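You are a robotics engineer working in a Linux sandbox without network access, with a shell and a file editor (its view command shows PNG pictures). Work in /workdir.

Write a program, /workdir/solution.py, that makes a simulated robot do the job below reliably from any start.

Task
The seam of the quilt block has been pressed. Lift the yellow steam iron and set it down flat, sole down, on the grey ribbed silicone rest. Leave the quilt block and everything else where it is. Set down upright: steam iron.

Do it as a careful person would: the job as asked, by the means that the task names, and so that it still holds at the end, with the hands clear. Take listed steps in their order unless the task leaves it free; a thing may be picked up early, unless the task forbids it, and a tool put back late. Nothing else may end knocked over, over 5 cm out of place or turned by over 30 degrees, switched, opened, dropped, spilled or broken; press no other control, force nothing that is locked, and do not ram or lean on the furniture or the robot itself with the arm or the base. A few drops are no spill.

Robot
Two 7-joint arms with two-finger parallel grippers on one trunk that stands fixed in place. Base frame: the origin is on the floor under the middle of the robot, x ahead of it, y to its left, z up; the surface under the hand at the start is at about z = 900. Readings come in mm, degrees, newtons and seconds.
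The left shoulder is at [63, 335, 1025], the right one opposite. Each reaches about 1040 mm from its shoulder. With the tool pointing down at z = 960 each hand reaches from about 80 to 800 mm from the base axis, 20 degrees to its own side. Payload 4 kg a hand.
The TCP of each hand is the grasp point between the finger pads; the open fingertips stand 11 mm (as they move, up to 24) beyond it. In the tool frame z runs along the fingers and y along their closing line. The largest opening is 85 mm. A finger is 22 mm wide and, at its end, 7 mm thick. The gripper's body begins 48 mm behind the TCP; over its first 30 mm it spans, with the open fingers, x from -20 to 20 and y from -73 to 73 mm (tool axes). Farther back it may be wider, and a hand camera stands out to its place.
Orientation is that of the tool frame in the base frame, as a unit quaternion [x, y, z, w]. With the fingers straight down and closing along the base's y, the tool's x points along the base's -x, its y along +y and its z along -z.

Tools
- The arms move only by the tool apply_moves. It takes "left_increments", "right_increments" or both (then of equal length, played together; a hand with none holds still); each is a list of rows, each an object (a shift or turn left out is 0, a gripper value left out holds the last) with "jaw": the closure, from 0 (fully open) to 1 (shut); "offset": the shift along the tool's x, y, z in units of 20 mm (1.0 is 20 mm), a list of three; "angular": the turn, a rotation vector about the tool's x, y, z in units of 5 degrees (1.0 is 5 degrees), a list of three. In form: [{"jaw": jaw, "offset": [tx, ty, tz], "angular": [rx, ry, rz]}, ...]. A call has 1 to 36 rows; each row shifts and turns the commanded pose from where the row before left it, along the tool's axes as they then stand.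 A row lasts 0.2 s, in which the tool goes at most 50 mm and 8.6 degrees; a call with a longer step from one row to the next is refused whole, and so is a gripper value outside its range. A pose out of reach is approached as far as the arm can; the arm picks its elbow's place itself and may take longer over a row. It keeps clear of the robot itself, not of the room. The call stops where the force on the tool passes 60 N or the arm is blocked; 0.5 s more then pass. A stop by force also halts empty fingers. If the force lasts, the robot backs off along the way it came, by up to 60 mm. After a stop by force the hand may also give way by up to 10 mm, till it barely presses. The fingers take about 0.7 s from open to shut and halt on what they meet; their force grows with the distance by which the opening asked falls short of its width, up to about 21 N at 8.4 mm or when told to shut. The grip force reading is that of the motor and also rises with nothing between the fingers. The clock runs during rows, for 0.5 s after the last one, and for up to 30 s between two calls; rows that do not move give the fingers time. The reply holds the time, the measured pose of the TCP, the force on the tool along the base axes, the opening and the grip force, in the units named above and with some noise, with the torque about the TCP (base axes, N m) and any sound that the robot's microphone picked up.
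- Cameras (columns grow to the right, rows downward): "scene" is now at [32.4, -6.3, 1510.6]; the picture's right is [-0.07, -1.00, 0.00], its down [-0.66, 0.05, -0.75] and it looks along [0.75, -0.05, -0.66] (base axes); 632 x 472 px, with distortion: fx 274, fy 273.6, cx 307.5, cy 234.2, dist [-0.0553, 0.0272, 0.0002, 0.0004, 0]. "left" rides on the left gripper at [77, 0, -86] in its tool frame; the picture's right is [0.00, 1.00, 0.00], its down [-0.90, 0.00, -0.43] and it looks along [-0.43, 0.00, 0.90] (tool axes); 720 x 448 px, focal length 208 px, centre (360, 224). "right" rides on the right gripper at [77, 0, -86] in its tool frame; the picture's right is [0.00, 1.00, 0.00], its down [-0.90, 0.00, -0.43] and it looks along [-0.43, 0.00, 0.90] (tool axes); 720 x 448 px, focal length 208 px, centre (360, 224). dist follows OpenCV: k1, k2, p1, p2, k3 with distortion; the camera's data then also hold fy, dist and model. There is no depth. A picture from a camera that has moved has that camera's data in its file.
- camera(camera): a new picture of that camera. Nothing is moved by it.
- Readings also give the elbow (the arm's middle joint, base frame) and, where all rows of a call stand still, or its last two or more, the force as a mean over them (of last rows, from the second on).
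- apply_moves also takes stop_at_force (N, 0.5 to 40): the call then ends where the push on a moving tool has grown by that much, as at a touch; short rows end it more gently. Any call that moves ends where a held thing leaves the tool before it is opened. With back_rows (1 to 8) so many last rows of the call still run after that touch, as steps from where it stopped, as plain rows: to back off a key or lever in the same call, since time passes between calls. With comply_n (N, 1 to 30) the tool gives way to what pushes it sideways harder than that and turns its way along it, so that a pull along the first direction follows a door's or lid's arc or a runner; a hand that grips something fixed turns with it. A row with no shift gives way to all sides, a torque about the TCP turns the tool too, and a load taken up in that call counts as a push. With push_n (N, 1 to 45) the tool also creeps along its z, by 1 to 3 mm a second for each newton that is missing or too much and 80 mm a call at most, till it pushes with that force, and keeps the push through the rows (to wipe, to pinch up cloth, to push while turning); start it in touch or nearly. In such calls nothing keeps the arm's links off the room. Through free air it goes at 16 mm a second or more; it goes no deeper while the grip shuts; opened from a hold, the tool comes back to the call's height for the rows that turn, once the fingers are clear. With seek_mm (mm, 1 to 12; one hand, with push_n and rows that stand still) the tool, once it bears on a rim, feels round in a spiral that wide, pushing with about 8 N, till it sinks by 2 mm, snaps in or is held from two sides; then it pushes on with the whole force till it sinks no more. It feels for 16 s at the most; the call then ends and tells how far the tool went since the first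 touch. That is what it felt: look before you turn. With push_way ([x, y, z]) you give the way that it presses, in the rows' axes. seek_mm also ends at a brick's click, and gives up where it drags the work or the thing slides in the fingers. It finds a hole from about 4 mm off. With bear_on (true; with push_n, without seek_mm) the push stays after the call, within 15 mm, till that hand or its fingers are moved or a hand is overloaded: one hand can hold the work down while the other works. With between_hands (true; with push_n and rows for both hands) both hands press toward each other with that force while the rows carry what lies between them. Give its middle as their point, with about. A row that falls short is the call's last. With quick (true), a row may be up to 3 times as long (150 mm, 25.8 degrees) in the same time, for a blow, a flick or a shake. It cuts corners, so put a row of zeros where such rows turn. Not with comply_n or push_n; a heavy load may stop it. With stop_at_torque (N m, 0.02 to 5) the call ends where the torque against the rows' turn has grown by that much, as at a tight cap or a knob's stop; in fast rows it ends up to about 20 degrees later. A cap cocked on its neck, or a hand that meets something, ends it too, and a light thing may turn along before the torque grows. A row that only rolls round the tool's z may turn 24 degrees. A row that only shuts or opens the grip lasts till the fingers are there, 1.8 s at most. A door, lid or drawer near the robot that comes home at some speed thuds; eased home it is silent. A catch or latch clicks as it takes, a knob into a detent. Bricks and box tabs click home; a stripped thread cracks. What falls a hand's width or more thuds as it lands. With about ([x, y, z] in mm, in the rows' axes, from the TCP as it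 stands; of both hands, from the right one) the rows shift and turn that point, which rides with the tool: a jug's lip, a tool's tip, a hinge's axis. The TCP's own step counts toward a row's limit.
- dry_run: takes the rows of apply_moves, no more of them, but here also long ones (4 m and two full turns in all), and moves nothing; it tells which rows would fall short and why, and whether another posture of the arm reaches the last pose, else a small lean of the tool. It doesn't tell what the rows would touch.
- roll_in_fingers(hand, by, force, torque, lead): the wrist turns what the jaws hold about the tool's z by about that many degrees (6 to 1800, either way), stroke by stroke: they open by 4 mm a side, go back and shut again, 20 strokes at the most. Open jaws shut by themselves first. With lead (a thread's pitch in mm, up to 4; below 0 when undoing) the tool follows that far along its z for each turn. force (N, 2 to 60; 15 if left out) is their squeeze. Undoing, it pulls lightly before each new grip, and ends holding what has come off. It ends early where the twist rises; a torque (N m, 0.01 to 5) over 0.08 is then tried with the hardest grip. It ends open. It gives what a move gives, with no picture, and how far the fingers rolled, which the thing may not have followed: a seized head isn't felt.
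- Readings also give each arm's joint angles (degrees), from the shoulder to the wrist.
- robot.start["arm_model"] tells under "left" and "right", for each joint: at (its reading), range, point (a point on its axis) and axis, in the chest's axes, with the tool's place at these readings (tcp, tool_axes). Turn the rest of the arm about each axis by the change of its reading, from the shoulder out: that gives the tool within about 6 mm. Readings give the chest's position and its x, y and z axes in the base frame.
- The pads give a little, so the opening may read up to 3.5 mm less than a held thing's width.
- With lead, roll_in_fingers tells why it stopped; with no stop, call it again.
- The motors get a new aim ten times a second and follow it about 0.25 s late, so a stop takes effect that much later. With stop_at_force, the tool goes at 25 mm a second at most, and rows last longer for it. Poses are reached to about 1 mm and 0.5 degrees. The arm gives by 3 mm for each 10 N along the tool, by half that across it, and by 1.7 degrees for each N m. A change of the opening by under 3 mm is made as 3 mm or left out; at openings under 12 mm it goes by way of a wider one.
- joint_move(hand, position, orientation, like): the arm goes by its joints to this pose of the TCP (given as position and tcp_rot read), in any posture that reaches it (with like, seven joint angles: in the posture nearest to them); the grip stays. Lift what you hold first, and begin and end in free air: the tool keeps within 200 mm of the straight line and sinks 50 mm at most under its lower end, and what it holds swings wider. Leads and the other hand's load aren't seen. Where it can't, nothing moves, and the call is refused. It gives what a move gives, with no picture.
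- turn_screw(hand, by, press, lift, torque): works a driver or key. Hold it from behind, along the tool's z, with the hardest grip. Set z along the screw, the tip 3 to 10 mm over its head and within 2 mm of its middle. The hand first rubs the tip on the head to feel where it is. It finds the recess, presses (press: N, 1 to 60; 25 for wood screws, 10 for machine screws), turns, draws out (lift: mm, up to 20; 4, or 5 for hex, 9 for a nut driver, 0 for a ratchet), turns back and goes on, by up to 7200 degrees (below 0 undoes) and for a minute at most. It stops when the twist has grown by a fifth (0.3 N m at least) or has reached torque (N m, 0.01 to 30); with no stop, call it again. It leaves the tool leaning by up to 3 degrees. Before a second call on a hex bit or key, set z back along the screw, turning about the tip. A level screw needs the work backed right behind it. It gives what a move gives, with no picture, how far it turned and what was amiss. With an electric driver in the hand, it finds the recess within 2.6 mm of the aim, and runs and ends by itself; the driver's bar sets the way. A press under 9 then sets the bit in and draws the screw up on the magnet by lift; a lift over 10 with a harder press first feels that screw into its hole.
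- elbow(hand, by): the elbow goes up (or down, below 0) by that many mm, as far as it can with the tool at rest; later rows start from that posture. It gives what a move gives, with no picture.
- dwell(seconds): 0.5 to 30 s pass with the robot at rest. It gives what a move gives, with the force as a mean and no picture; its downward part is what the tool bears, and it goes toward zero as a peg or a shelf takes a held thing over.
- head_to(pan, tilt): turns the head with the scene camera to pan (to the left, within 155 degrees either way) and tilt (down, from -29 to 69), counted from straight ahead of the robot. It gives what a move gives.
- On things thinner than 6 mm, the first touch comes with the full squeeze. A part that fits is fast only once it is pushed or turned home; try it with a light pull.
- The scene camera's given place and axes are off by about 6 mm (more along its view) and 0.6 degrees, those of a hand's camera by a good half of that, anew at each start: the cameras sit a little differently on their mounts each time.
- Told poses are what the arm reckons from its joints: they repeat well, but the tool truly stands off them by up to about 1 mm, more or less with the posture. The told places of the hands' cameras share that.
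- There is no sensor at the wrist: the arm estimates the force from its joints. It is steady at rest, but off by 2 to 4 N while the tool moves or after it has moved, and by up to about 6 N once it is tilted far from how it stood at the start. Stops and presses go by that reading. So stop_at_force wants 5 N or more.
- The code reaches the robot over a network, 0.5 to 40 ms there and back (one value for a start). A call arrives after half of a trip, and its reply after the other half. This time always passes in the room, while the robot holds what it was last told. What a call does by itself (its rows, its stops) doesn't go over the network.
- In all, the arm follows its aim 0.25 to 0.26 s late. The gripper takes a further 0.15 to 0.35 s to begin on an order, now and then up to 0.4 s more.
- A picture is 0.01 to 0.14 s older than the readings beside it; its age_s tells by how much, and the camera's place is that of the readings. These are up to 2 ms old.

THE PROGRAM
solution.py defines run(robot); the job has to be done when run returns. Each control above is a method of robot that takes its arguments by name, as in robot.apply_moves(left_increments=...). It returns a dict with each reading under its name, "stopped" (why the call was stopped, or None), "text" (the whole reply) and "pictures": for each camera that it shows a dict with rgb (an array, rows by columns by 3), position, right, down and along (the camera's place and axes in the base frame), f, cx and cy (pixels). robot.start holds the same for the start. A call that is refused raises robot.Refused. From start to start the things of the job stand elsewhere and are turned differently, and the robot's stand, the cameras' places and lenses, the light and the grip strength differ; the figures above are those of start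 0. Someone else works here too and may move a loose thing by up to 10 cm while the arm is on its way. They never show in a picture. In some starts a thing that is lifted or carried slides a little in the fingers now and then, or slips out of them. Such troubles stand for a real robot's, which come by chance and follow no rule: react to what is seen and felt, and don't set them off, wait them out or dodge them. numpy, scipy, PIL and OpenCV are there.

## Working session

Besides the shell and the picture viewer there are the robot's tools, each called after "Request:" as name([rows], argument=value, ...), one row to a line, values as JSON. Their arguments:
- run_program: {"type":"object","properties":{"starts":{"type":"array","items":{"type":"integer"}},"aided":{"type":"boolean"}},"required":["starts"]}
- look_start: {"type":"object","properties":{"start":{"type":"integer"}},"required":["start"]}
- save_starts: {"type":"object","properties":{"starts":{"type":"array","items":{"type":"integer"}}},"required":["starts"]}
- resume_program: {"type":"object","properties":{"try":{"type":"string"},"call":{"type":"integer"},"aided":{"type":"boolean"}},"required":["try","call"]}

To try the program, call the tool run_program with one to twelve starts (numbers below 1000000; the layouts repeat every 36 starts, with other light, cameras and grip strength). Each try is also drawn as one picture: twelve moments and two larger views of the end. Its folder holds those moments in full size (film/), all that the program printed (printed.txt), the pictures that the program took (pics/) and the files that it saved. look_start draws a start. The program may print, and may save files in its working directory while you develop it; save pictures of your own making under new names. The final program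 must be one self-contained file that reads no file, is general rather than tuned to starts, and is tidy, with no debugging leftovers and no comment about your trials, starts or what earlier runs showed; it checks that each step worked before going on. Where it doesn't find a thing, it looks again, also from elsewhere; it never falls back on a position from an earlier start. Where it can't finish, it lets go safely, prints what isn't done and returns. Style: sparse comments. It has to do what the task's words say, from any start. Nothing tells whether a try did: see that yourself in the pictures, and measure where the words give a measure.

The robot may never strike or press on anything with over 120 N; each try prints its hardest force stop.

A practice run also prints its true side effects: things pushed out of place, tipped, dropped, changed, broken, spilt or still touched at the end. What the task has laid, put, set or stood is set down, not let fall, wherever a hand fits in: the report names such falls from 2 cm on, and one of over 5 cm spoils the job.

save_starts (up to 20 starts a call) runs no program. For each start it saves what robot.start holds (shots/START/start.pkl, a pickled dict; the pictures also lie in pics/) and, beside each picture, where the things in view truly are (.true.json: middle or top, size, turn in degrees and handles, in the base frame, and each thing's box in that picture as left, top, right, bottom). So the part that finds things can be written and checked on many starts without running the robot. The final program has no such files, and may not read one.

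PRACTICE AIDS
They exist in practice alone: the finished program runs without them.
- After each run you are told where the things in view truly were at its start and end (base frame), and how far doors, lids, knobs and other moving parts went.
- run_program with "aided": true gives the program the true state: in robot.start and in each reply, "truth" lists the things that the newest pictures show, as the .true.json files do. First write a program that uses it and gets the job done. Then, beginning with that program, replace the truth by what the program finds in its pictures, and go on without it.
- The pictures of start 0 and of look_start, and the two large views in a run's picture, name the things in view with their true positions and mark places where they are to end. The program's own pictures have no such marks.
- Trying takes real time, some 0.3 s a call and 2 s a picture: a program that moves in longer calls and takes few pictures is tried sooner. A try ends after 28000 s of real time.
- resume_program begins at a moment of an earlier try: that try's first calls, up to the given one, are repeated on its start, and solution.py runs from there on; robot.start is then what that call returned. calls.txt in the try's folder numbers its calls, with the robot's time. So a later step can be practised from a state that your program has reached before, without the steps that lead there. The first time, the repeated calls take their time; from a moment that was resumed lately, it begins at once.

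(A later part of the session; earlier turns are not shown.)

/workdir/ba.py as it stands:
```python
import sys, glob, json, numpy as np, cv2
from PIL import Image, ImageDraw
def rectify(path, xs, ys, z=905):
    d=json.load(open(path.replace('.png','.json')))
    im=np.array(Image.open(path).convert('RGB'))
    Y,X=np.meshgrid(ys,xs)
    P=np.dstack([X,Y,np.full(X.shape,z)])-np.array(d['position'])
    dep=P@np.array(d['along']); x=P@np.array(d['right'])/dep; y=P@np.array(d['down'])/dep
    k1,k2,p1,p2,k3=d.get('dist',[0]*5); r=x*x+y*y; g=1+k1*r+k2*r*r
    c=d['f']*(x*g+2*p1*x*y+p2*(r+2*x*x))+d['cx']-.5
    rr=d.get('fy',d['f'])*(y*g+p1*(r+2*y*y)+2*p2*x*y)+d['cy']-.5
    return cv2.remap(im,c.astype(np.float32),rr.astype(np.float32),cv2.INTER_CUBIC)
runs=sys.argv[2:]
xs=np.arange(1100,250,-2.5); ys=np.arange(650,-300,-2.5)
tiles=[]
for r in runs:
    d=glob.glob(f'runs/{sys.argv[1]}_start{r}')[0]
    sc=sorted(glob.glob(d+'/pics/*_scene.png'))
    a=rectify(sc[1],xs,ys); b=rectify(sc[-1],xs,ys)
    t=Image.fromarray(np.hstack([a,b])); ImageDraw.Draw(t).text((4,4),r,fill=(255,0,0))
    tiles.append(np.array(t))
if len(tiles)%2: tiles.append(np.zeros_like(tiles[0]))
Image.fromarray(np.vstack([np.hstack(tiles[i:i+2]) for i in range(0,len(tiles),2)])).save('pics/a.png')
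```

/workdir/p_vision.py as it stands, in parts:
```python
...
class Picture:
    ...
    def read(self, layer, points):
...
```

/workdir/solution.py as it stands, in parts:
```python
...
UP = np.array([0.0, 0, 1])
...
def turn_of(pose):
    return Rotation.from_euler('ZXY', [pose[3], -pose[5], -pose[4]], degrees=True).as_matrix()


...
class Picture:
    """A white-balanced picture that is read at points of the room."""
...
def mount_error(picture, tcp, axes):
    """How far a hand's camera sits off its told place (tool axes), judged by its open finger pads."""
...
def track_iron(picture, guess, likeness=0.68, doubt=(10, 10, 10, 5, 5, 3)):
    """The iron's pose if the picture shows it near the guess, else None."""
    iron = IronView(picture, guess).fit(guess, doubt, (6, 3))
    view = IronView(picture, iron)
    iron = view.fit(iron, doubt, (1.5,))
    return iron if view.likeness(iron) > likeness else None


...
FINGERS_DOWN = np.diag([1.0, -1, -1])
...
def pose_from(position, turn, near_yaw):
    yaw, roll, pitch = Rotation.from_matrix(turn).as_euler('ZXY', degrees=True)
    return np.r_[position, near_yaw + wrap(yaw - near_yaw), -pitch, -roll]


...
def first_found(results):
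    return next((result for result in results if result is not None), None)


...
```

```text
truly, at the end (base frame, mm): steam iron middle [475.0, 218.0, 977.0], turned -104.0 degrees; silicone iron rest middle [475.0, 211.0, 903.0], turned -13.0 degrees; iron heat dial middle [505.0, 338.0, 1053.0], turned to 0.0 degrees (shut 0.0, open 210.0); iron filler lid middle [453.0, 129.0, 1012.0], turned to -0.0 degrees (shut 0.0, open 88.0); iron cord middle [583.0, 506.0, 920.0]; iron steam button middle [479.0, 189.0, 1042.0], slid to -0.0 (shut 0.0, open 4.0); iron spray button middle [459.0, 194.0, 1042.0], slid to -0.0 (shut 0.0, open 4.0); iron plug middle [800.0, 558.0, 955.0], turned 0.0 degrees; leaf print cotton middle [816.0, 419.0, 912.0], its own corners [[761.0, 376.0, 903.0], [787.0, 305.0, 905.0], [931.0, 403.0, 908.0], [818.0, 563.0, 900.0]], 52% lying open; checked fabric strip middle [733.0, -332.0, 903.0], its own corners [[688.0, -301.0, 903.0], [688.0, -339.0, 903.0], [779.0, -360.0, 903.0], [778.0, -323.0, 903.0]], 100% lying open; flowered fabric strip middle [734.0, -337.0, 904.0], its own corners [[689.0, -307.0, 904.0], [690.0, -344.0, 904.0], [780.0, -365.0, 903.0], [779.0, -328.0, 903.0]], 100% lying open; dotted fabric strip middle [736.0, -340.0, 906.0], its own corners [[687.0, -317.0, 906.0], [692.0, -352.0, 903.0], [785.0, -363.0, 904.0], [779.0, -326.0, 903.0]], 100% lying open; sewn centre patches middle [883.0, -31.0, 926.0], its own corners [[849.0, -5.0, 926.0], [860.0, -68.0, 926.0], [917.0, -58.0, 926.0], [907.0, 5.0, 926.0]], 100% lying open
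truly, parts that move: iron heat dial turns from 0 (shut) to 210 (open) degrees: 0 at the start, 0 to 0 on the way, 0 at the end; thread tension dial turns from -90 (shut) to 90 (open) degrees: -0 at the start, -0 to -0 on the way, -0 at the end; iron steam button slides from 0 (shut) to 4 (open) mm: -0 at the start, -0 to -0 on the way, -0 at the end; iron spray button slides from 0 (shut) to 4 (open) mm: -0 at the start, -0 to -0 on the way, -0 at the end; iron filler lid turns from 0 (shut) to 88 (open) degrees: -0 at the start, -0 to -0 on the way, -0 at the end; bobbin cover slides from 0 (shut) to 45 (open) mm: 0 at the start, 0 to 0 on the way, 0 at the end
The iron stands flat on its rest.

start 2038: the program ran to its end; ended at 95 s after 62 calls; force stops 0; side effects: none; picture: runs/037_start2038/film.png
truly, at the start (base frame, mm): steam iron middle [841.0, -90.0, 997.0], turned 52.0 degrees; silicone iron rest middle [469.0, 108.0, 903.0], turned 1.0 degrees; iron heat dial middle [764.0, -187.0, 1073.0], turned to 0.0 degrees (shut 0.0, open 210.0); checked fabric strip middle [683.0, -332.0, 903.0], its own corners [[638.0, -301.0, 903.0], [638.0, -339.0, 903.0], [729.0, -360.0, 903.0], [728.0, -323.0, 903.0]], 100% lying open; flowered fabric strip middle [684.0, -337.0, 904.0], its own corners [[639.0, -307.0, 904.0], [640.0, -344.0, 904.0], [730.0, -365.0, 903.0], [729.0, -328.0, 903.0]], 100% lying open; dotted fabric strip middle [686.0, -340.0, 906.0], its own corners [[637.0, -317.0, 906.0], [642.0, -352.0, 903.0], [735.0, -363.0, 904.0], [729.0, -326.0, 903.0]], 100% lying open; iron cord middle [619.0, 215.0, 921.0]; iron steam button middle [850.0, -62.0, 1063.0], slid to -0.0 (shut 0.0, open 4.0); pale dotted fabric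 strip middle [683.0, -417.0, 903.0], its own corners [[629.0, -383.0, 903.0], [628.0, -420.0, 903.0], [737.0, -449.0, 903.0], [738.0, -411.0, 903.0]], 100% lying open; pale flowered fabric strip middle [685.0, -421.0, 904.0], its own corners [[627.0, -394.0, 904.0], [631.0, -431.0, 903.0], [742.0, -446.0, 903.0], [739.0, -408.0, 903.0]], 100% lying open; plain fabric strip middle [686.0, -425.0, 905.0], its own corners [[628.0, -401.0, 907.0], [632.0, -436.0, 903.0], [744.0, -448.0, 903.0], [740.0, -411.0, 904.0]], 100% lying open
truly, at the end (base frame, mm): steam iron middle [469.0, 123.0, 977.0], turned -89.0 degrees; silicone iron rest middle [469.0, 108.0, 903.0], turned 1.0 degrees; iron heat dial middle [467.0, 247.0, 1053.0], turned to 0.0 degrees (shut 0.0, open 210.0); iron cord middle [541.0, 465.0, 917.0]; iron filler lid middle [471.0, 31.0, 1012.0], turned to -0.0 degrees (shut 0.0, open 88.0); iron steam button middle [480.0, 96.0, 1042.0], slid to -0.0 (shut 0.0, open 4.0); iron spray button middle [459.0, 95.0, 1042.0], slid to -0.0 (shut 0.0, open 4.0); leaf print cotton middle [766.0, 419.0, 912.0], its own corners [[711.0, 376.0, 903.0], [737.0, 305.0, 905.0], [881.0, 403.0, 908.0], [768.0, 563.0, 900.0]], 52% lying open; iron plug middle [750.0, 558.0, 955.0], turned 0.0 degrees; checked fabric strip middle [683.0, -332.0, 903.0], its own corners [[638.0, -301.0, 903.0], [638.0, -339.0, 903.0], [729.0, -360.0, 903.0], [728.0, -323.0, 903.0]], 100% lying open; flowered fabric strip middle [684.0, -337.0, 904.0], its own corners [[639.0, -307.0, 904.0], [640.0, -344.0, 904.0], [730.0, -365.0, 903.0], [729.0, -328.0, 903.0]], 100% lying open; dotted fabric strip middle [686.0, -340.0, 906.0], its own corners [[637.0, -317.0, 906.0], [642.0, -352.0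, 903.0], [735.0, -363.0, 904.0], [729.0, -326.0, 903.0]], 100% lying open; pale dotted fabric strip middle [683.0, -417.0, 903.0], its own corners [[629.0, -383.0, 903.0], [628.0, -420.0, 903.0], [737.0, -449.0, 903.0], [738.0, -411.0, 903.0]], 100% lying open; sewn centre patches middle [833.0, -31.0, 926.0], its own corners [[799.0, -5.0, 926.0], [810.0, -68.0, 926.0], [867.0, -58.0, 926.0], [857.0, 5.0, 926.0]], 100% lying open; pale flowered fabric strip middle [685.0, -421.0, 904.0], its own corners [[627.0, -394.0, 904.0], [631.0, -431.0, 903.0], [742.0, -446.0, 903.0], [739.0, -408.0, 903.0]], 100% lying open; plain fabric strip middle [686.0, -425.0, 905.0], its own corners [[628.0, -401.0, 907.0], [632.0, -436.0, 903.0], [744.0, -448.0, 903.0], [740.0, -411.0, 904.0]], 100% lying open
truly, parts that move: iron heat dial turns from 0 (shut) to 210 (open) degrees: 0 at the start, 0 to 0 on the way, 0 at the end; iron steam button slides from 0 (shut) to 4 (open) mm: -0 at the start, -0 to -0 on the way, -0 at the end; thread tension dial turns from -90 (shut) to 90 (open) degrees: -0 at the start, -0 to -0 on the way, -0 at the end; iron filler lid turns from 0 (shut) to 88 (open) degrees: -0 at the start, -0 to -0 on the way, -0 at the end; bobbin cover slides from 0 (shut) to 45 (open) mm: 0 at the start, 0 to 0 on the way, 0 at the end; iron spray button slides from 0 (shut) to 4 (open) mm: -0 at the start, -0 to -0 on the way, -0 at the end
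The iron stands flat on its rest.

start 2039: the program ran to its end; ended at 97 s after 59 calls; force stops 0; side effects: none; picture: runs/037_start2039/film.png
truly, at the start (base frame, mm): steam iron middle [841.0, -140.0, 997.0], turned 52.0 degrees; silicone iron rest middle [390.0, -138.0, 903.0], turned -176.0 degrees; iron cord middle [619.0, 165.0, 921.0]; iron heat dial middle [764.0, -237.0, 1073.0], turned to 0.0 degrees (shut 0.0, open 210.0); checked fabric strip middle [683.0, -382.0, 903.0], its own corners [[638.0, -351.0, 903.0], [638.0, -389.0, 903.0], [729.0, -410.0, 903.0], [728.0, -373.0, 903.0]], 100% lying open; flowered fabric strip middle [684.0, -387.0, 904.0], its own corners [[639.0, -357.0, 904.0], [640.0, -394.0, 904.0], [730.0, -415.0, 903.0], [729.0, -378.0, 903.0]], 100% lying open; dotted fabric strip middle [686.0, -390.0, 906.0], its own corners [[637.0, -367.0, 906.0], [642.0, -402.0, 903.0], [735.0, -413.0, 904.0], [729.0, -376.0, 903.0]], 100% lying open
truly, at the end (base frame, mm): steam iron middle [394.0, -127.0, 977.0], turned -87.0 degrees; silicone iron rest middle [390.0, -138.0, 903.0], turned -176.0 degrees; iron heat dial middle [387.0, -4.0, 1053.0], turned to 0.0 degrees (shut 0.0, open 210.0); iron filler lid middle [399.0, -219.0, 1012.0], turned to -0.0 degrees (shut 0.0, open 88.0); iron steam button middle [406.0, -154.0, 1042.0], slid to -0.0 (shut 0.0, open 4.0); iron spray button middle [385.0, -155.0, 1042.0], slid to -0.0 (shut 0.0, open 4.0); dotted fabric strip middle [686.0, -390.0, 906.0], its own corners [[637.0, -367.0, 906.0], [642.0, -402.0, 903.0], [735.0, -413.0, 904.0], [729.0, -376.0, 903.0]], 100% lying open; flowered fabric strip middle [684.0, -387.0, 904.0], its own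 corners [[639.0, -357.0, 904.0], [640.0, -394.0, 904.0], [730.0, -415.0, 903.0], [729.0, -378.0, 903.0]], 100% lying open; checked fabric strip middle [683.0, -382.0, 903.0], its own corners [[638.0, -351.0, 903.0], [638.0, -389.0, 903.0], [729.0, -410.0, 903.0], [728.0, -373.0, 903.0]], 100% lying open; iron cord middle [603.0, 300.0, 918.0]; pale dotted fabric strip middle [683.0, -467.0, 903.0], its own corners [[629.0, -433.0, 903.0], [628.0, -470.0, 903.0], [737.0, -499.0, 903.0], [738.0, -461.0, 903.0]], 100% lying open; pale flowered fabric strip middle [685.0, -471.0, 904.0], its own corners [[627.0, -444.0, 904.0], [631.0, -481.0, 903.0], [742.0, -496.0, 903.0], [739.0, -458.0, 903.0]], 100% lying open; plain fabric strip middle [686.0, -475.0, 905.0], its own corners [[628.0, -451.0, 907.0], [632.0, -486.0, 903.0], [744.0, -498.0, 903.0], [740.0, -461.0, 904.0]], 100% lying open; thread tension dial middle [807.0, -546.0, 1140.0], turned to -0.0 degrees (shut -90.0, open 90.0); dark striped fabric strip middle [683.0, -551.0, 903.0], its own corners [[616.0, -518.0, 903.0], [615.0, -554.0, 903.0], [750.0, -582.0, 904.0], [751.0, -545.0, 904.0]], 100% lying open; dark leafy fabric strip middle [684.0, -557.0, 905.0], its own corners [[618.0, -521.0, 904.0], [616.0, -557.0, 903.0], [750.0, -588.0, 903.0], [752.0, -552.0, 905.0]], 100% lying open
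truly, parts that move: iron heat dial turns from 0 (shut) to 210 (open) degrees: 0 at the start, 0 to 0 on the way, 0 at the end; presser foot lever turns from 0 (shut) to 50 (open) degrees: 49.4 at the start, 49.4 to 49.4 on the way, 49.4 at the end; thread tension dial turns from -90 (shut) to 90 (open) degrees: -0 at the start, -0 to -0 on the way, -0 at the end; needle bar slides from 0 (shut) to 24 (open) mm: 0.1 at the start, 0.1 to 0.1 on the way, 0.1 at the end; iron steam button slides from 0 (shut) to 4 (open) mm: -0 at the start, -0 to -0 on the way, -0 at the end; iron spray button slides from 0 (shut) to 4 (open) mm: -0 at the start, -0 to -0 on the way, -0 at the end; iron filler lid turns from 0 (shut) to 88 (open) degrees: -0 at the start, -0 to -0 on the way, -0 at the end; bobbin cover slides from 0 (shut) to 45 (open) mm: 0 at the start, 0 to 0 on the way, 0 at the end
The iron stands flat on its rest.
```

```bash
cd /workdir; cat > ba2.py <<'E'
import sys,glob,numpy as np
from PIL import Image, ImageDraw
exec(open('ba.py').read().split('runs=sys.argv')[0])
tiles=[]
for d in sorted(glob.glob(f'runs/{sys.argv[1]}_start*')):
    sc=sorted(glob.glob(d+'/pics/*_scene.png'))
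    xs=np.arange(1000,280,-3.8); ys=np.arange(650,-260,-3.8)
    t=Image.fromarray(np.hstack([rectify(sc[1],xs,ys),rectify(sc[-1],xs,ys)])); ImageDraw.Draw(t).text((4,4),d[-4:],fill=(255,0,0))
    tiles.append(np.array(t))
while len(tiles)%3: tiles.append(tiles[0]*0)
Image.fromarray(np.vstack([np.hstack(tiles[i:i+3]) for i in range(0,len(tiles),3)])).save('pics/a.png')
E
python3 ba2.py 037; ls runs/037_start2034; cat runs/037_start2034/pics/*_right.json | head -c 400; for s in 036_start2022 036_start2023 036_start2024 036_start2025 036_start2026 037_start2029 037_start2034 037_start2035 037_start2036; do echo $s $(ls runs/$s/pics/*.png | sed -E 's/.*_(s|l|r)[a-z]+\.png/\1/' | tr -d '\n'); done
```

```text
calls.txt
film
film.png
pics
printed.txt
solution.py
{"position": [369.3, -109.0, 1210.6], "right": [-0.0012, 1.0, -0.0005], "down": [0.9018, 0.0013, 0.4322], "along": [0.4322, 0.0, -0.9018], "f": 207.5, "cx": 360.0, "cy": 224.0, "age_s": 0.08}{"position": [789.9, -101.4, 1246.3], "right": [0.7696, -0.5991, 0.221], "down": [-0.5979, -0.7976, -0.08], "along": [0.2242, -0.0706, -0.972], "f": 207.5, "cx": 360.0, "cy": 224.0, "age_s": 0.09}{"position": 036_start2022 lrsssrrsrslsrsrsrsrslrsslr
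036_start2023 lrsssrrsrslsrsrslrsslr
036_start2024 lrsssrrsrslsrsrslrllslslsrlsslr
036_start2025 lrsssrrsrrrrsrslsrsrsrsrslrsslr
036_start2026 lrsssrrsrrrrsrrrrsrslsrsrsrsrslrsslr
037_start2029 lrsssrrsrslsrsrslrsslrllslslsrlsslr
037_start2034 lrsssrsrssrslsrsrrrrsrslsrsrslrllslslsrlsslr
037_start2035 lrsssrrsrslsrsrslrllslslsrlsslr
037_start2036 lrsssrrsrrrrsrslsrrrrsrslsrslrsslr
```

View /workdir/pics/a.png

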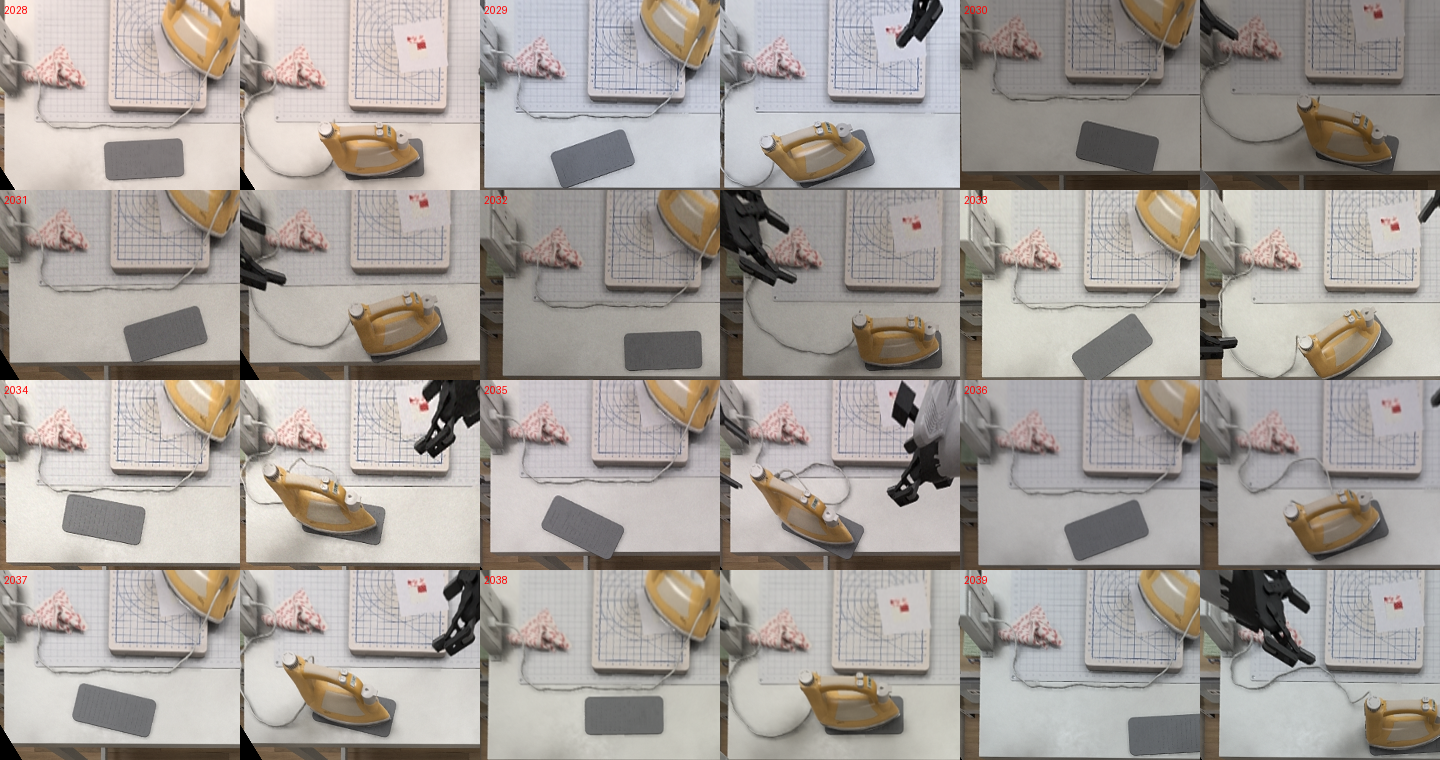

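```bash
cd /workdir; cat > slides.py <<'E'
import sys,glob,json,numpy as np
from PIL import Image
exec(open('solution.py').read())
def load(f):
    d=json.load(open(f.replace('.png','.json'))); d['rgb']=np.array(Image.open(f).convert('RGB'))
    for k in('position','right','down','along'): d[k]=np.array(d[k],float)
    return d
def tool(d):
    a=np.arctan2(.4322,.9018); C=np.array([[0,1,0],[-np.cos(a),0,-np.sin(a)],[-np.sin(a),0,np.cos(a)]])
    R=np.array([d['right'],d['down'],d['along']]).T@C
    return d['position']-R@[77,0,-86],R
for run in sys.argv[1:]:
    for D in sorted(glob.glob(f'runs/{run}*')):
        fs=sorted(glob.glob(D+'/pics/*.png')); out=[]; err={}
        for s in('left','right'):
            d=load(D+f'/pics/000_{s}.png'); t,R=tool(d); err[s]=mount_error(Picture(d),t,R)
        for prev,f in zip(fs[3:],fs[4:]):
            if 'scene' in f or 'scene' not in prev: continue
            d=load(f); t,R=tool(d)
            if t[2]>1100: continue
            p=Picture(d); p.eye+=R@err['left' if 'left' in f else 'right']
            yaw=pose_from(t,R@FINGERS_DOWN,0)[3]; sc=Picture(load(prev))
            gs=[np.r_[t+4*UP,yaw,k,0] for k in(0,-12,12,-24,24)]
            a=first_found(track_iron(sc,g,.8) for g in gs)
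            i=first_found(track_iron(p,g) for g in gs) if a is None else track_iron(p,np.r_[t+4*UP,a[3:]],.6,(10,10,10,.01,.01,.01))
            out.append('?' if i is None else f"{f[-9] if 'right' in f else 'l'}{(t-i[:3])@turn_of(i)[:,2]+4:.0f}")
        seq=''.join(f.split('_')[-1][0] for f in fs)
        print(D[-4:],'regrips',seq.count('rrrr')+seq.count('llll'),' '.join(out),flush=True)
E
python3 slides.py 036_ 037_
```

```text
2016 regrips 0 r8 r9
2017 regrips 0 r-5 r-4
2018 regrips 0 r11 r16
2019 regrips 0 r10 r17
2020 regrips 0 r3 r4
2021 regrips 0 r-5 r-5
2022 regrips 0 r-4 r-12 r-1 r-8 r1
2023 regrips 0 r-4 r-9 r-9
2024 regrips 0 r5 r-1 r-0 l-1 l-1
2025 regrips 1 r22 r-2 r-6 r2 r-6 r2
2026 regrips 2 r20 r19 r-3 r-2 r-4 r-4 r4
2027 regrips 0 r6 r6
2028 regrips 0 r-7 r-6
2029 regrips 0 r-11 r-16 r-16 l-2 l-2
2030 regrips 0 r-7 r-4
2031 regrips 0 r-3 r-1
2032 regrips 0 r14 r15
2033 regrips 0 r4 r4
2034 regrips 1 ? r13 r13 r31 r-5 r-10 r-9 l-0 l1
2035 regrips 0 r-2 r-6 r-3 l-0 l-1
2036 regrips 2 r20 r-1 r32 r-4 r4
2037 regrips 0 r13 r11 r19
2038 regrips 0 r-1 r-0
2039 regrips 0 r9 r9
```

Request:
run_program(starts=[2040,2041,2042,2043,2044,2045,2046,2047,2048,2049,2050,2051])

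```text
start 2040: the program ran to its end; ended at 116 s after 80 calls; force stops 0; side effects: none; picture: runs/038_start2040/film.png
truly, at the start (base frame, mm): steam iron middle [841.0, -140.0, 997.0], turned 52.0 degrees; silicone iron rest middle [385.0, -123.0, 903.0], turned -179.0 degrees; iron cord middle [619.0, 165.0, 921.0]; iron heat dial middle [764.0, -237.0, 1073.0], turned to 0.0 degrees (shut 0.0, open 210.0); checked fabric strip middle [683.0, -382.0, 903.0], its own corners [[638.0, -351.0, 903.0], [638.0, -389.0, 903.0], [729.0, -410.0, 903.0], [728.0, -373.0, 903.0]], 100% lying open; flowered fabric strip middle [685.0, -387.0, 904.0], its own corners [[639.0, -357.0, 904.0], [640.0, -394.0, 904.0], [730.0, -415.0, 903.0], [729.0, -378.0, 903.0]], 100% lying open; dotted fabric strip middle [686.0, -390.0, 906.0], its own corners [[637.0, -366.0, 906.0], [643.0, -402.0, 903.0], [735.0, -413.0, 904.0], [729.0, -376.0, 903.0]], 100% lying open
truly, at the end (base frame, mm): steam iron middle [383.0, -108.0, 977.0], turned -90.0 degrees; silicone iron rest middle [385.0, -123.0, 903.0], turned -179.0 degrees; iron heat dial middle [382.0, 16.0, 1053.0], turned to 0.0 degrees (shut 0.0, open 210.0); iron filler lid middle [384.0, -200.0, 1012.0], turned to -0.0 degrees (shut 0.0, open 88.0); iron steam button middle [394.0, -135.0, 1042.0], slid to -0.0 (shut 0.0, open 4.0); iron spray button middle [373.0, -135.0, 1042.0], slid to -0.0 (shut 0.0, open 4.0); iron cord middle [595.0, 322.0, 918.0]; dotted fabric strip middle [686.0, -390.0, 906.0], its own corners [[637.0, -366.0, 906.0], [643.0, -402.0, 903.0], [735.0, -413.0, 904.0], [729.0, -376.0, 903.0]], 100% lying open; flowered fabric strip middle [685.0, -387.0,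 904.0], its own corners [[639.0, -357.0, 904.0], [640.0, -394.0, 904.0], [730.0, -415.0, 903.0], [729.0, -378.0, 903.0]], 100% lying open; checked fabric strip middle [683.0, -382.0, 903.0], its own corners [[638.0, -351.0, 903.0], [638.0, -389.0, 903.0], [729.0, -410.0, 903.0], [728.0, -373.0, 903.0]], 100% lying open; pale dotted fabric strip middle [683.0, -467.0, 903.0], its own corners [[630.0, -433.0, 903.0], [628.0, -470.0, 903.0], [737.0, -498.0, 903.0], [738.0, -461.0, 903.0]], 100% lying open; pale flowered fabric strip middle [685.0, -471.0, 904.0], its own corners [[628.0, -444.0, 904.0], [631.0, -481.0, 903.0], [742.0, -495.0, 903.0], [739.0, -458.0, 903.0]], 100% lying open; plain fabric strip middle [686.0, -475.0, 905.0], its own corners [[628.0, -451.0, 907.0], [632.0, -486.0, 903.0], [744.0, -498.0, 903.0], [740.0, -461.0, 904.0]], 100% lying open; dark striped fabric strip middle [683.0, -551.0, 903.0], its own corners [[616.0, -517.0, 903.0], [615.0, -554.0, 903.0], [750.0, -582.0, 904.0], [751.0, -545.0, 904.0]], 100% lying open; dark leafy fabric strip middle [684.0, -556.0, 905.0], its own corners [[618.0, -521.0, 904.0], [616.0, -557.0, 903.0], [750.0, -588.0, 903.0], [752.0, -552.0, 905.0]], 100% lying open; thread tension dial middle [808.0, -546.0, 1140.0], turned to -0.0 degrees (shut -90.0, open 90.0)
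truly, parts that move: iron heat dial turns from 0 (shut) to 210 (open) degrees: 0 at the start, 0 to 0 on the way, 0 at the end; presser foot lever turns from 0 (shut) to 50 (open) degrees: 49.4 at the start, 49.4 to 49.4 on the way, 49.4 at the end; thread tension dial turns from -90 (shut) to 90 (open) degrees: -0 at the start, -0 to -0 on the way, -0 at the end; iron steam button slides from 0 (shut) to 4 (open) mm: -0 at the start, -0 to -0 on the way, -0 at the end; iron spray button slides from 0 (shut) to 4 (open) mm: -0 at the start, -0 to -0 on the way, -0 at the end; iron filler lid turns from 0 (shut) to 88 (open) degrees: -0 at the start, -0 to -0 on the way, -0 at the end; bobbin cover slides from 0 (shut) to 45 (open) mm: 0 at the start, 0 to 0 on the way, 0 at the end
The iron stands flat on its rest.

start 2041: the program ran to its end; ended at 145 s after 101 calls; force stops 0; side effects: none; picture: runs/038_start2041/film.png
truly, at the start (base frame, mm): steam iron middle [791.0, -90.0, 997.0], turned 52.0 degrees; silicone iron rest middle [347.0, 210.0, 903.0], turned -21.0 degrees; iron heat dial middle [714.0, -187.0, 1073.0], turned to 0.0 degrees (shut 0.0, open 210.0); checked fabric strip middle [633.0, -332.0, 903.0], its own corners [[588.0, -301.0, 903.0], [588.0, -339.0, 903.0], [679.0, -360.0, 903.0], [678.0, -323.0, 903.0]], 100% lying open; flowered fabric strip middle [635.0, -337.0, 904.0], its own corners [[589.0, -307.0, 904.0], [590.0, -344.0, 904.0], [680.0, -365.0, 903.0], [679.0, -328.0, 903.0]], 100% lying open; dotted fabric strip middle [636.0, -340.0, 906.0], its own corners [[587.0, -316.0, 906.0], [593.0, -352.0, 903.0], [685.0, -363.0, 904.0], [679.0, -326.0, 903.0]], 100% lying open; iron cord middle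 [569.0, 215.0, 921.0]; iron steam button middle [800.0, -62.0, 1063.0], slid to -0.0 (shut 0.0, open 4.0); iron spray button middle [816.0, -75.0, 1063.0], slid to -0.0 (shut 0.0, open 4.0); pale dotted fabric strip middle [633.0, -417.0, 903.0], its own corners [[580.0, -383.0, 903.0], [578.0, -420.0, 903.0], [687.0, -448.0, 903.0], [688.0, -411.0, 903.0]], 100% lying open; pale flowered fabric strip middle [635.0, -421.0, 904.0], its own corners [[578.0, -394.0, 904.0], [581.0, -431.0, 903.0], [692.0, -445.0, 903.0], [689.0, -408.0, 903.0]], 100% lying open; plain fabric strip middle [636.0, -425.0, 905.0], its own corners [[578.0, -401.0, 907.0], [582.0, -436.0, 903.0], [694.0, -448.0, 903.0], [690.0, -411.0, 904.0]], 100% lying open; sewn centre patches middle [783.0, -31.0, 926.0], its own corners [[749.0, -5.0, 926.0], [760.0, -67.0, 926.0], [817.0, -58.0, 926.0], [807.0, 5.0, 926.0]], 100% lying open; started quilt block middle [802.0, -41.0, 926.0], its own corners [[700.0, 33.0, 926.0], [729.0, -143.0, 926.0], [904.0, -114.0, 930.0], [875.0, 62.0, 926.0]], 100% lying open; iron filler lid middle [848.0, -18.0, 1033.0], turned to -0.0 degrees (shut 0.0, open 88.0)
truly, at the end (base frame, mm): steam iron middle [348.0, 221.0, 977.0], turned -110.0 degrees; silicone iron rest middle [347.0, 210.0, 903.0], turned -21.0 degrees; iron heat dial middle [390.0, 337.0, 1053.0], turned to 0.0 degrees (shut 0.0, open 210.0); iron steam button middle [349.0, 192.0, 1042.0], slid to -0.0 (shut 0.0, open 4.0); iron spray button middle [329.0, 199.0, 1042.0], slid to -0.0 (shut 0.0, open 4.0); iron filler lid middle [317.0, 135.0, 1012.0], turned to -0.0 degrees (shut 0.0, open 88.0); iron cord middle [503.0, 529.0, 915.0]; leaf print cotton middle [716.0, 419.0, 912.0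], its own corners [[661.0, 376.0, 903.0], [687.0, 305.0, 905.0], [831.0, 403.0, 908.0], [718.0, 563.0, 900.0]], 52% lying open; iron plug middle [700.0, 558.0, 955.0], turned 0.0 degrees
truly, parts that move: iron heat dial turns from 0 (shut) to 210 (open) degrees: 0 at the start, 0 to 0 on the way, 0 at the end; iron steam button slides from 0 (shut) to 4 (open) mm: -0 at the start, -0 to -0 on the way, -0 at the end; iron spray button slides from 0 (shut) to 4 (open) mm: -0 at the start, -0 to -0 on the way, -0 at the end; iron filler lid turns from 0 (shut) to 88 (open) degrees: -0 at the start, -0 to -0 on the way, -0 at the end; thread tension dial turns from -90 (shut) to 90 (open) degrees: -0 at the start, -0 to -0 on the way, -0 at the end; presser foot lever turns from 0 (shut) to 50 (open) degrees: 49.4 at the start, 49.4 to 49.4 on the way, 49.4 at the end; bobbin cover slides from 0 (shut) to 45 (open) mm: 0 at the start, 0 to 0 on the way, 0 at the end
The iron stands flat on its rest.

start 2042: the program ran to its end; ended at 106 s after 68 calls; force stops 0; side effects: none; picture: runs/038_start2042/film.png
truly, at the start (base frame, mm): steam iron middle [791.0, -40.0, 997.0], turned 52.0 degrees; silicone iron rest middle [376.0, 259.0, 903.0], turned 11.0 degrees; iron heat dial middle [714.0, -137.0, 1073.0], turned to 0.0 degrees (shut 0.0, open 210.0); iron cord middle [569.0, 265.0, 921.0]; checked fabric strip middle [633.0, -282.0, 903.0], its own corners [[588.0, -251.0, 903.0], [588.0, -289.0, 903.0], [679.0, -310.0, 903.0], [678.0, -273.0, 903.0]], 100% lying open
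truly, at the end (base frame, mm): steam iron middle [368.0, 255.0, 977.0], turned -79.0 degrees; silicone iron rest middle [376.0, 259.0, 903.0], turned 11.0 degrees; iron heat dial middle [345.0, 377.0, 1053.0], turned to 0.0 degrees (shut 0.0, open 210.0); iron cord middle [457.0, 569.0, 919.0]; iron filler lid middle [386.0, 165.0, 1012.0], turned to -0.0 degrees (shut 0.0, open 88.0); iron steam button middle [384.0, 230.0, 1042.0], slid to -0.0 (shut 0.0, open 4.0); iron spray button middle [363.0, 226.0, 1042.0], slid to -0.0 (shut 0.0, open 4.0); sewn centre patches middle [783.0, 19.0, 926.0], its own corners [[749.0, 45.0, 926.0], [760.0, -18.0, 926.0], [817.0, -8.0, 926.0], [807.0, 55.0, 926.0]], 100% lying open; iron plug middle [700.0, 608.0, 955.0], turned 0.0 degrees; started quilt block middle [802.0, 9.0, 926.0], its own corners [[700.0, 82.0, 926.0], [729.0, -93.0, 926.0], [904.0, -64.0, 930.0], [875.0, 111.0, 926.0]], 100% lying open; sewn leaf patch middle [826.0, 25.0, 926.0], its own corners [[808.0, 55.0, 926.0], [818.0, -8.0, 926.0], [844.0, -4.0, 926.0], [833.0, 59.0, 926.0]], 100% lying open; checked fabric strip middle [633.0, -282.0, 903.0], its own corners [[588.0, -251.0, 903.0], [588.0, -289.0, 903.0], [679.0, -310.0, 903.0], [678.0, -273.0, 903.0]], 100% lying open; flowered fabric strip middle [634.0, -287.0, 904.0], its own corners [[589.0, -257.0, 904.0], [590.0, -294.0, 904.0], [680.0, -315.0, 903.0], [679.0, -278.0, 903.0]], 100% lying open; leaf print cotton middle [716.0, 469.0, 912.0], its own corners [[661.0, 426.0, 903.0], [687.0, 355.0, 905.0], [831.0, 453.0, 908.0], [718.0, 613.0, 900.0]], 52% lying open; dotted fabric strip middle [636.0, -290.0, 906.0], its own corners [[587.0, -267.0, 906.0], [592.0, -302.0, 903.0], [685.0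, -313.0, 904.0], [679.0, -276.0, 903.0]], 100% lying open; pressing board middle [834.0, 90.0, 914.0], turned -91.0 degrees
truly, parts that move: iron heat dial turns from 0 (shut) to 210 (open) degrees: 0 at the start, 0 to 0 on the way, 0 at the end; thread tension dial turns from -90 (shut) to 90 (open) degrees: -0 at the start, -0 to -0 on the way, -0 at the end; presser foot lever turns from 0 (shut) to 50 (open) degrees: 49.4 at the start, 49.4 to 49.4 on the way, 49.4 at the end; iron steam button slides from 0 (shut) to 4 (open) mm: -0 at the start, -0 to -0 on the way, -0 at the end; iron spray button slides from 0 (shut) to 4 (open) mm: -0 at the start, -0 to -0 on the way, -0 at the end; iron filler lid turns from 0 (shut) to 88 (open) degrees: -0 at the start, -0 to -0 on the way, -0 at the end; bobbin cover slides from 0 (shut) to 45 (open) mm: 0 at the start, 0 to 0 on the way, 0 at the end
The iron stands flat on its rest.

start 2043: the program ran to its end; ended at 106 s after 67 calls; force stops 0; side effects: none; picture: runs/038_start2043/film.png
truly, at the start (base frame, mm): steam iron middle [841.0, -140.0, 997.0], turned 52.0 degrees; silicone iron rest middle [450.0, 157.0, 903.0], turned 171.0 degrees; iron cord middle [619.0, 165.0, 921.0]; iron heat dial middle [764.0, -237.0, 1073.0], turned to 0.0 degrees (shut 0.0, open 210.0); checked fabric strip middle [683.0, -382.0, 903.0], its own corners [[638.0, -351.0, 903.0], [638.0, -389.0, 903.0], [729.0, -410.0, 903.0], [728.0, -373.0, 903.0]], 100% lying open; flowered fabric strip middle [684.0, -387.0, 904.0], its own corners [[639.0, -357.0, 904.0], [640.0, -394.0, 904.0], [730.0, -415.0, 903.0], [729.0, -378.0, 903.0]], 100% lying open; dotted fabric strip middle [686.0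, -390.0, 906.0], its own corners [[637.0, -367.0, 906.0], [642.0, -402.0, 903.0], [735.0, -413.0, 904.0], [729.0, -376.0, 903.0]], 100% lying open; pale dotted fabric strip middle [683.0, -467.0, 903.0], its own corners [[629.0, -433.0, 903.0], [628.0, -470.0, 903.0], [737.0, -499.0, 903.0], [738.0, -461.0, 903.0]], 100% lying open; pale flowered fabric strip middle [685.0, -471.0, 904.0], its own corners [[627.0, -444.0, 904.0], [631.0, -481.0, 903.0], [742.0, -496.0, 903.0], [739.0, -458.0, 903.0]], 100% lying open; plain fabric strip middle [686.0, -475.0, 905.0], its own corners [[628.0, -451.0, 907.0], [632.0, -486.0, 903.0], [744.0, -498.0, 903.0], [740.0, -461.0, 904.0]], 100% lying open; leaf print cotton middle [766.0, 369.0, 912.0], its own corners [[711.0, 326.0, 903.0], [737.0, 255.0, 905.0], [881.0, 353.0, 908.0], [768.0, 513.0, 900.0]], 52% lying open
truly, at the end (base frame, mm): steam iron middle [450.0, 169.0, 977.0], turned -99.0 degrees; silicone iron rest middle [446.0, 159.0, 903.0], turned 173.0 degrees; iron heat dial middle [469.0, 291.0, 1053.0], turned to 0.0 degrees (shut 0.0, open 210.0); iron cord middle [594.0, 391.0, 922.0]; iron filler lid middle [435.0, 78.0, 1012.0], turned to -0.0 degrees (shut 0.0, open 88.0); iron plug middle [750.0, 508.0, 955.0], turned 0.0 degrees; iron steam button middle [456.0, 140.0, 1042.0], slid to -0.0 (shut 0.0, open 4.0); iron spray button middle [435.0, 143.0, 1042.0], slid to -0.0 (shut 0.0, open 4.0); leaf print cotton middle [766.0, 369.0, 912.0], its own corners [[711.0, 326.0, 903.0], [737.0, 255.0, 905.0], [881.0, 353.0, 908.0], [768.0, 513.0, 900.0]], 52% lying open; checked fabric strip middle [683.0, -382.0, 903.0], its own corners [[638.0, -351.0, 903.0], [638.0, -389.0, 903.0], [729.0, -410.0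, 903.0], [728.0, -373.0, 903.0]], 100% lying open; flowered fabric strip middle [684.0, -387.0, 904.0], its own corners [[639.0, -357.0, 904.0], [640.0, -394.0, 904.0], [730.0, -415.0, 903.0], [729.0, -378.0, 903.0]], 100% lying open; dotted fabric strip middle [686.0, -390.0, 906.0], its own corners [[637.0, -367.0, 906.0], [642.0, -402.0, 903.0], [735.0, -413.0, 904.0], [729.0, -376.0, 903.0]], 100% lying open; sewn centre patches middle [833.0, -81.0, 926.0], its own corners [[799.0, -55.0, 926.0], [810.0, -118.0, 926.0], [867.0, -108.0, 926.0], [857.0, -45.0, 926.0]], 100% lying open; started quilt block middle [852.0, -91.0, 926.0], its own corners [[750.0, -18.0, 926.0], [779.0, -193.0, 926.0], [954.0, -164.0, 930.0], [925.0, 11.0, 926.0]], 100% lying open; sewn leaf patch middle [876.0, -75.0, 926.0], its own corners [[858.0, -45.0, 926.0], [868.0, -108.0, 926.0], [894.0, -104.0, 926.0], [883.0, -41.0, 926.0]], 100% lying open
truly, parts that move: iron heat dial turns from 0 (shut) to 210 (open) degrees: 0 at the start, 0 to 0 on the way, 0 at the end; thread tension dial turns from -90 (shut) to 90 (open) degrees: -0 at the start, -0 to -0 on the way, -0 at the end; iron steam button slides from 0 (shut) to 4 (open) mm: -0 at the start, -0 to -0 on the way, -0 at the end; iron filler lid turns from 0 (shut) to 88 (open) degrees: -0 at the start, -0 to -0 on the way, -0 at the end; bobbin cover slides from 0 (shut) to 45 (open) mm: 0 at the start, 0 to 0 on the way, 0 at the end; iron spray button slides from 0 (shut) to 4 (open) mm: -0 at the start, -0 to -0 on the way, -0 at the end
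The iron stands flat on its rest.

start 2044: the program ran to its end; ended at 97 s after 61 calls; force stops 0; side effects: none; picture: runs/038_start2044/film.png
truly, at the start (base frame, mm): steam iron middle [841.0, -90.0, 997.0], turned 52.0 degrees; silicone iron rest middle [401.0, 96.0, 903.0], turned -152.0 degrees; iron cord middle [619.0, 215.0, 921.0]
truly, at the end (base frame, mm): steam iron middle [395.0, 111.0, 977.0], turned -61.0 degrees; silicone iron rest middle [401.0, 96.0, 903.0], turned -151.0 degrees; iron heat dial middle [336.0, 220.0, 1053.0], turned to 0.0 degrees (shut 0.0, open 210.0); iron filler lid middle [439.0, 31.0, 1012.0], turned to -0.0 degrees (shut 0.0, open 88.0); iron steam button middle [417.0, 93.0, 1042.0], slid to -0.0 (shut 0.0, open 4.0); iron spray button middle [399.0, 82.0, 1042.0], slid to -0.0 (shut 0.0, open 4.0); iron cord middle [504.0, 501.0, 917.0]; sewn centre patches middle [833.0, -31.0, 926.0], its own corners [[799.0, -5.0, 926.0], [810.0, -68.0, 926.0], [867.0, -58.0, 926.0], [857.0, 5.0, 926.0]], 100% lying open; started quilt block middle [852.0, -41.0, 926.0], its own corners [[750.0, 32.0, 926.0], [779.0, -143.0, 926.0], [954.0, -114.0, 930.0], [925.0, 61.0, 926.0]], 100% lying open; checked fabric strip middle [683.0, -332.0, 903.0], its own corners [[638.0, -301.0, 903.0], [638.0, -339.0, 903.0], [729.0, -360.0, 903.0], [728.0, -323.0, 903.0]], 100% lying open; flowered fabric strip middle [684.0, -337.0, 904.0], its own corners [[639.0, -307.0, 904.0], [640.0, -344.0, 904.0], [730.0, -365.0, 903.0], [729.0, -328.0, 903.0]], 100% lying open; dotted fabric strip middle [686.0, -340.0, 906.0], its own corners [[637.0, -317.0, 906.0], [642.0, -352.0, 903.0], [735.0, -363.0, 904.0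], [729.0, -326.0, 903.0]], 100% lying open; sewn leaf patch middle [876.0, -25.0, 926.0], its own corners [[858.0, 5.0, 926.0], [868.0, -58.0, 926.0], [894.0, -54.0, 926.0], [883.0, 9.0, 926.0]], 100% lying open; pressing board middle [884.0, 40.0, 914.0], turned -91.0 degrees; pale dotted fabric strip middle [683.0, -417.0, 903.0], its own corners [[629.0, -383.0, 903.0], [628.0, -420.0, 903.0], [737.0, -449.0, 903.0], [738.0, -411.0, 903.0]], 100% lying open; pale flowered fabric strip middle [685.0, -421.0, 904.0], its own corners [[627.0, -394.0, 904.0], [631.0, -431.0, 903.0], [742.0, -446.0, 903.0], [739.0, -408.0, 903.0]], 100% lying open
truly, parts that move: thread tension dial turns from -90 (shut) to 90 (open) degrees: -0 at the start, -0 to -0 on the way, -0 at the end; iron heat dial turns from 0 (shut) to 210 (open) degrees: 0 at the start, 0 to 0 on the way, 0 at the end; presser foot lever turns from 0 (shut) to 50 (open) degrees: 49.4 at the start, 49.4 to 49.4 on the way, 49.4 at the end; iron steam button slides from 0 (shut) to 4 (open) mm: -0 at the start, -0 to -0 on the way, -0 at the end; iron filler lid turns from 0 (shut) to 88 (open) degrees: -0 at the start, -0 to -0 on the way, -0 at the end; bobbin cover slides from 0 (shut) to 45 (open) mm: 0 at the start, 0 to 0 on the way, 0 at the end; iron spray button slides from 0 (shut) to 4 (open) mm: -0 at the start, -0 to -0 on the way, -0 at the end
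The iron stands flat on its rest.

start 2045: the program ran to its end; ended at 103 s after 70 calls; force stops 0; side effects: none; picture: runs/038_start2045/film.png
truly, at the start (base frame, mm): steam iron middle [791.0, -90.0, 997.0], turned 52.0 degrees; silicone iron rest middle [367.0, -123.0, 903.0], turned -180.0 degrees; iron cord middle [569.0, 215.0, 921.0]; iron heat dial middle [714.0, -187.0, 1073.0], turned to 0.0 degrees (shut 0.0, open 210.0)
truly, at the end (base frame, mm): steam iron middle [364.0, -110.0, 977.0], turned -90.0 degrees; silicone iron rest middle [367.0, -123.0, 903.0], turned -180.0 degrees; iron heat dial middle [365.0, 14.0, 1053.0], turned to 0.0 degrees (shut 0.0, open 210.0); iron filler lid middle [363.0, -202.0, 1012.0], turned to -0.0 degrees (shut 0.0, open 88.0); iron steam button middle [374.0, -138.0, 1042.0], slid to -0.0 (shut 0.0, open 4.0); pale dotted fabric strip middle [633.0, -417.0, 903.0], its own corners [[579.0, -383.0, 903.0], [578.0, -420.0, 903.0], [687.0, -449.0, 903.0], [688.0, -411.0, 903.0]], 100% lying open; plain fabric strip middle [636.0, -425.0, 905.0], its own corners [[578.0, -401.0, 907.0], [582.0, -436.0, 903.0], [694.0, -448.0, 903.0], [690.0, -411.0, 904.0]], 100% lying open; pale flowered fabric strip middle [635.0, -421.0, 904.0], its own corners [[577.0, -394.0, 904.0], [581.0, -431.0, 903.0], [692.0, -446.0, 903.0], [689.0, -408.0, 903.0]], 100% lying open; iron spray button middle [353.0, -137.0, 1042.0], slid to -0.0 (shut 0.0, open 4.0); iron cord middle [538.0, 347.0, 917.0]; dotted fabric strip middle [636.0, -340.0, 906.0], its own corners [[587.0, -317.0, 906.0], [592.0, -352.0, 903.0], [685.0, -363.0, 904.0], [679.0, -326.0, 903.0]], 100% lying open; flowered fabric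 strip middle [634.0, -337.0, 904.0], its own corners [[589.0, -307.0, 904.0], [590.0, -344.0, 904.0], [680.0, -365.0, 903.0], [679.0, -328.0, 903.0]], 100% lying open; checked fabric strip middle [633.0, -332.0, 903.0], its own corners [[588.0, -301.0, 903.0], [588.0, -339.0, 903.0], [679.0, -360.0, 903.0], [678.0, -323.0, 903.0]], 100% lying open; thread tension dial middle [757.0, -496.0, 1140.0], turned to -0.0 degrees (shut -90.0, open 90.0); dark striped fabric strip middle [633.0, -501.0, 903.0], its own corners [[566.0, -468.0, 903.0], [565.0, -504.0, 903.0], [700.0, -532.0, 904.0], [701.0, -495.0, 904.0]], 100% lying open; dark leafy fabric strip middle [634.0, -506.0, 905.0], its own corners [[568.0, -471.0, 904.0], [566.0, -507.0, 903.0], [700.0, -538.0, 903.0], [702.0, -502.0, 905.0]], 100% lying open
truly, parts that move: iron heat dial turns from 0 (shut) to 210 (open) degrees: 0 at the start, 0 to 0 on the way, 0 at the end; thread tension dial turns from -90 (shut) to 90 (open) degrees: -0 at the start, -0 to -0 on the way, -0 at the end; presser foot lever turns from 0 (shut) to 50 (open) degrees: 49.4 at the start, 49.4 to 49.4 on the way, 49.4 at the end; needle bar slides from 0 (shut) to 24 (open) mm: 0.1 at the start, 0.1 to 0.1 on the way, 0.1 at the end; iron steam button slides from 0 (shut) to 4 (open) mm: -0 at the start, -0 to -0 on the way, -0 at the end; iron spray button slides from 0 (shut) to 4 (open) mm: -0 at the start, -0 to -0 on the way, -0 at the end; iron filler lid turns from 0 (shut) to 88 (open) degrees: -0 at the start, -0 to -0 on the way, -0 at the end; bobbin cover slides from 0 (shut) to 45 (open) mm: 0 at the start, 0 to 0 on the way, 0 at the end
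The iron stands flat on its rest.

start 2046: the program ran to its end; ended at 137 s after 90 calls; force stops 0; side effects: none; picture: runs/038_start2046/film.png
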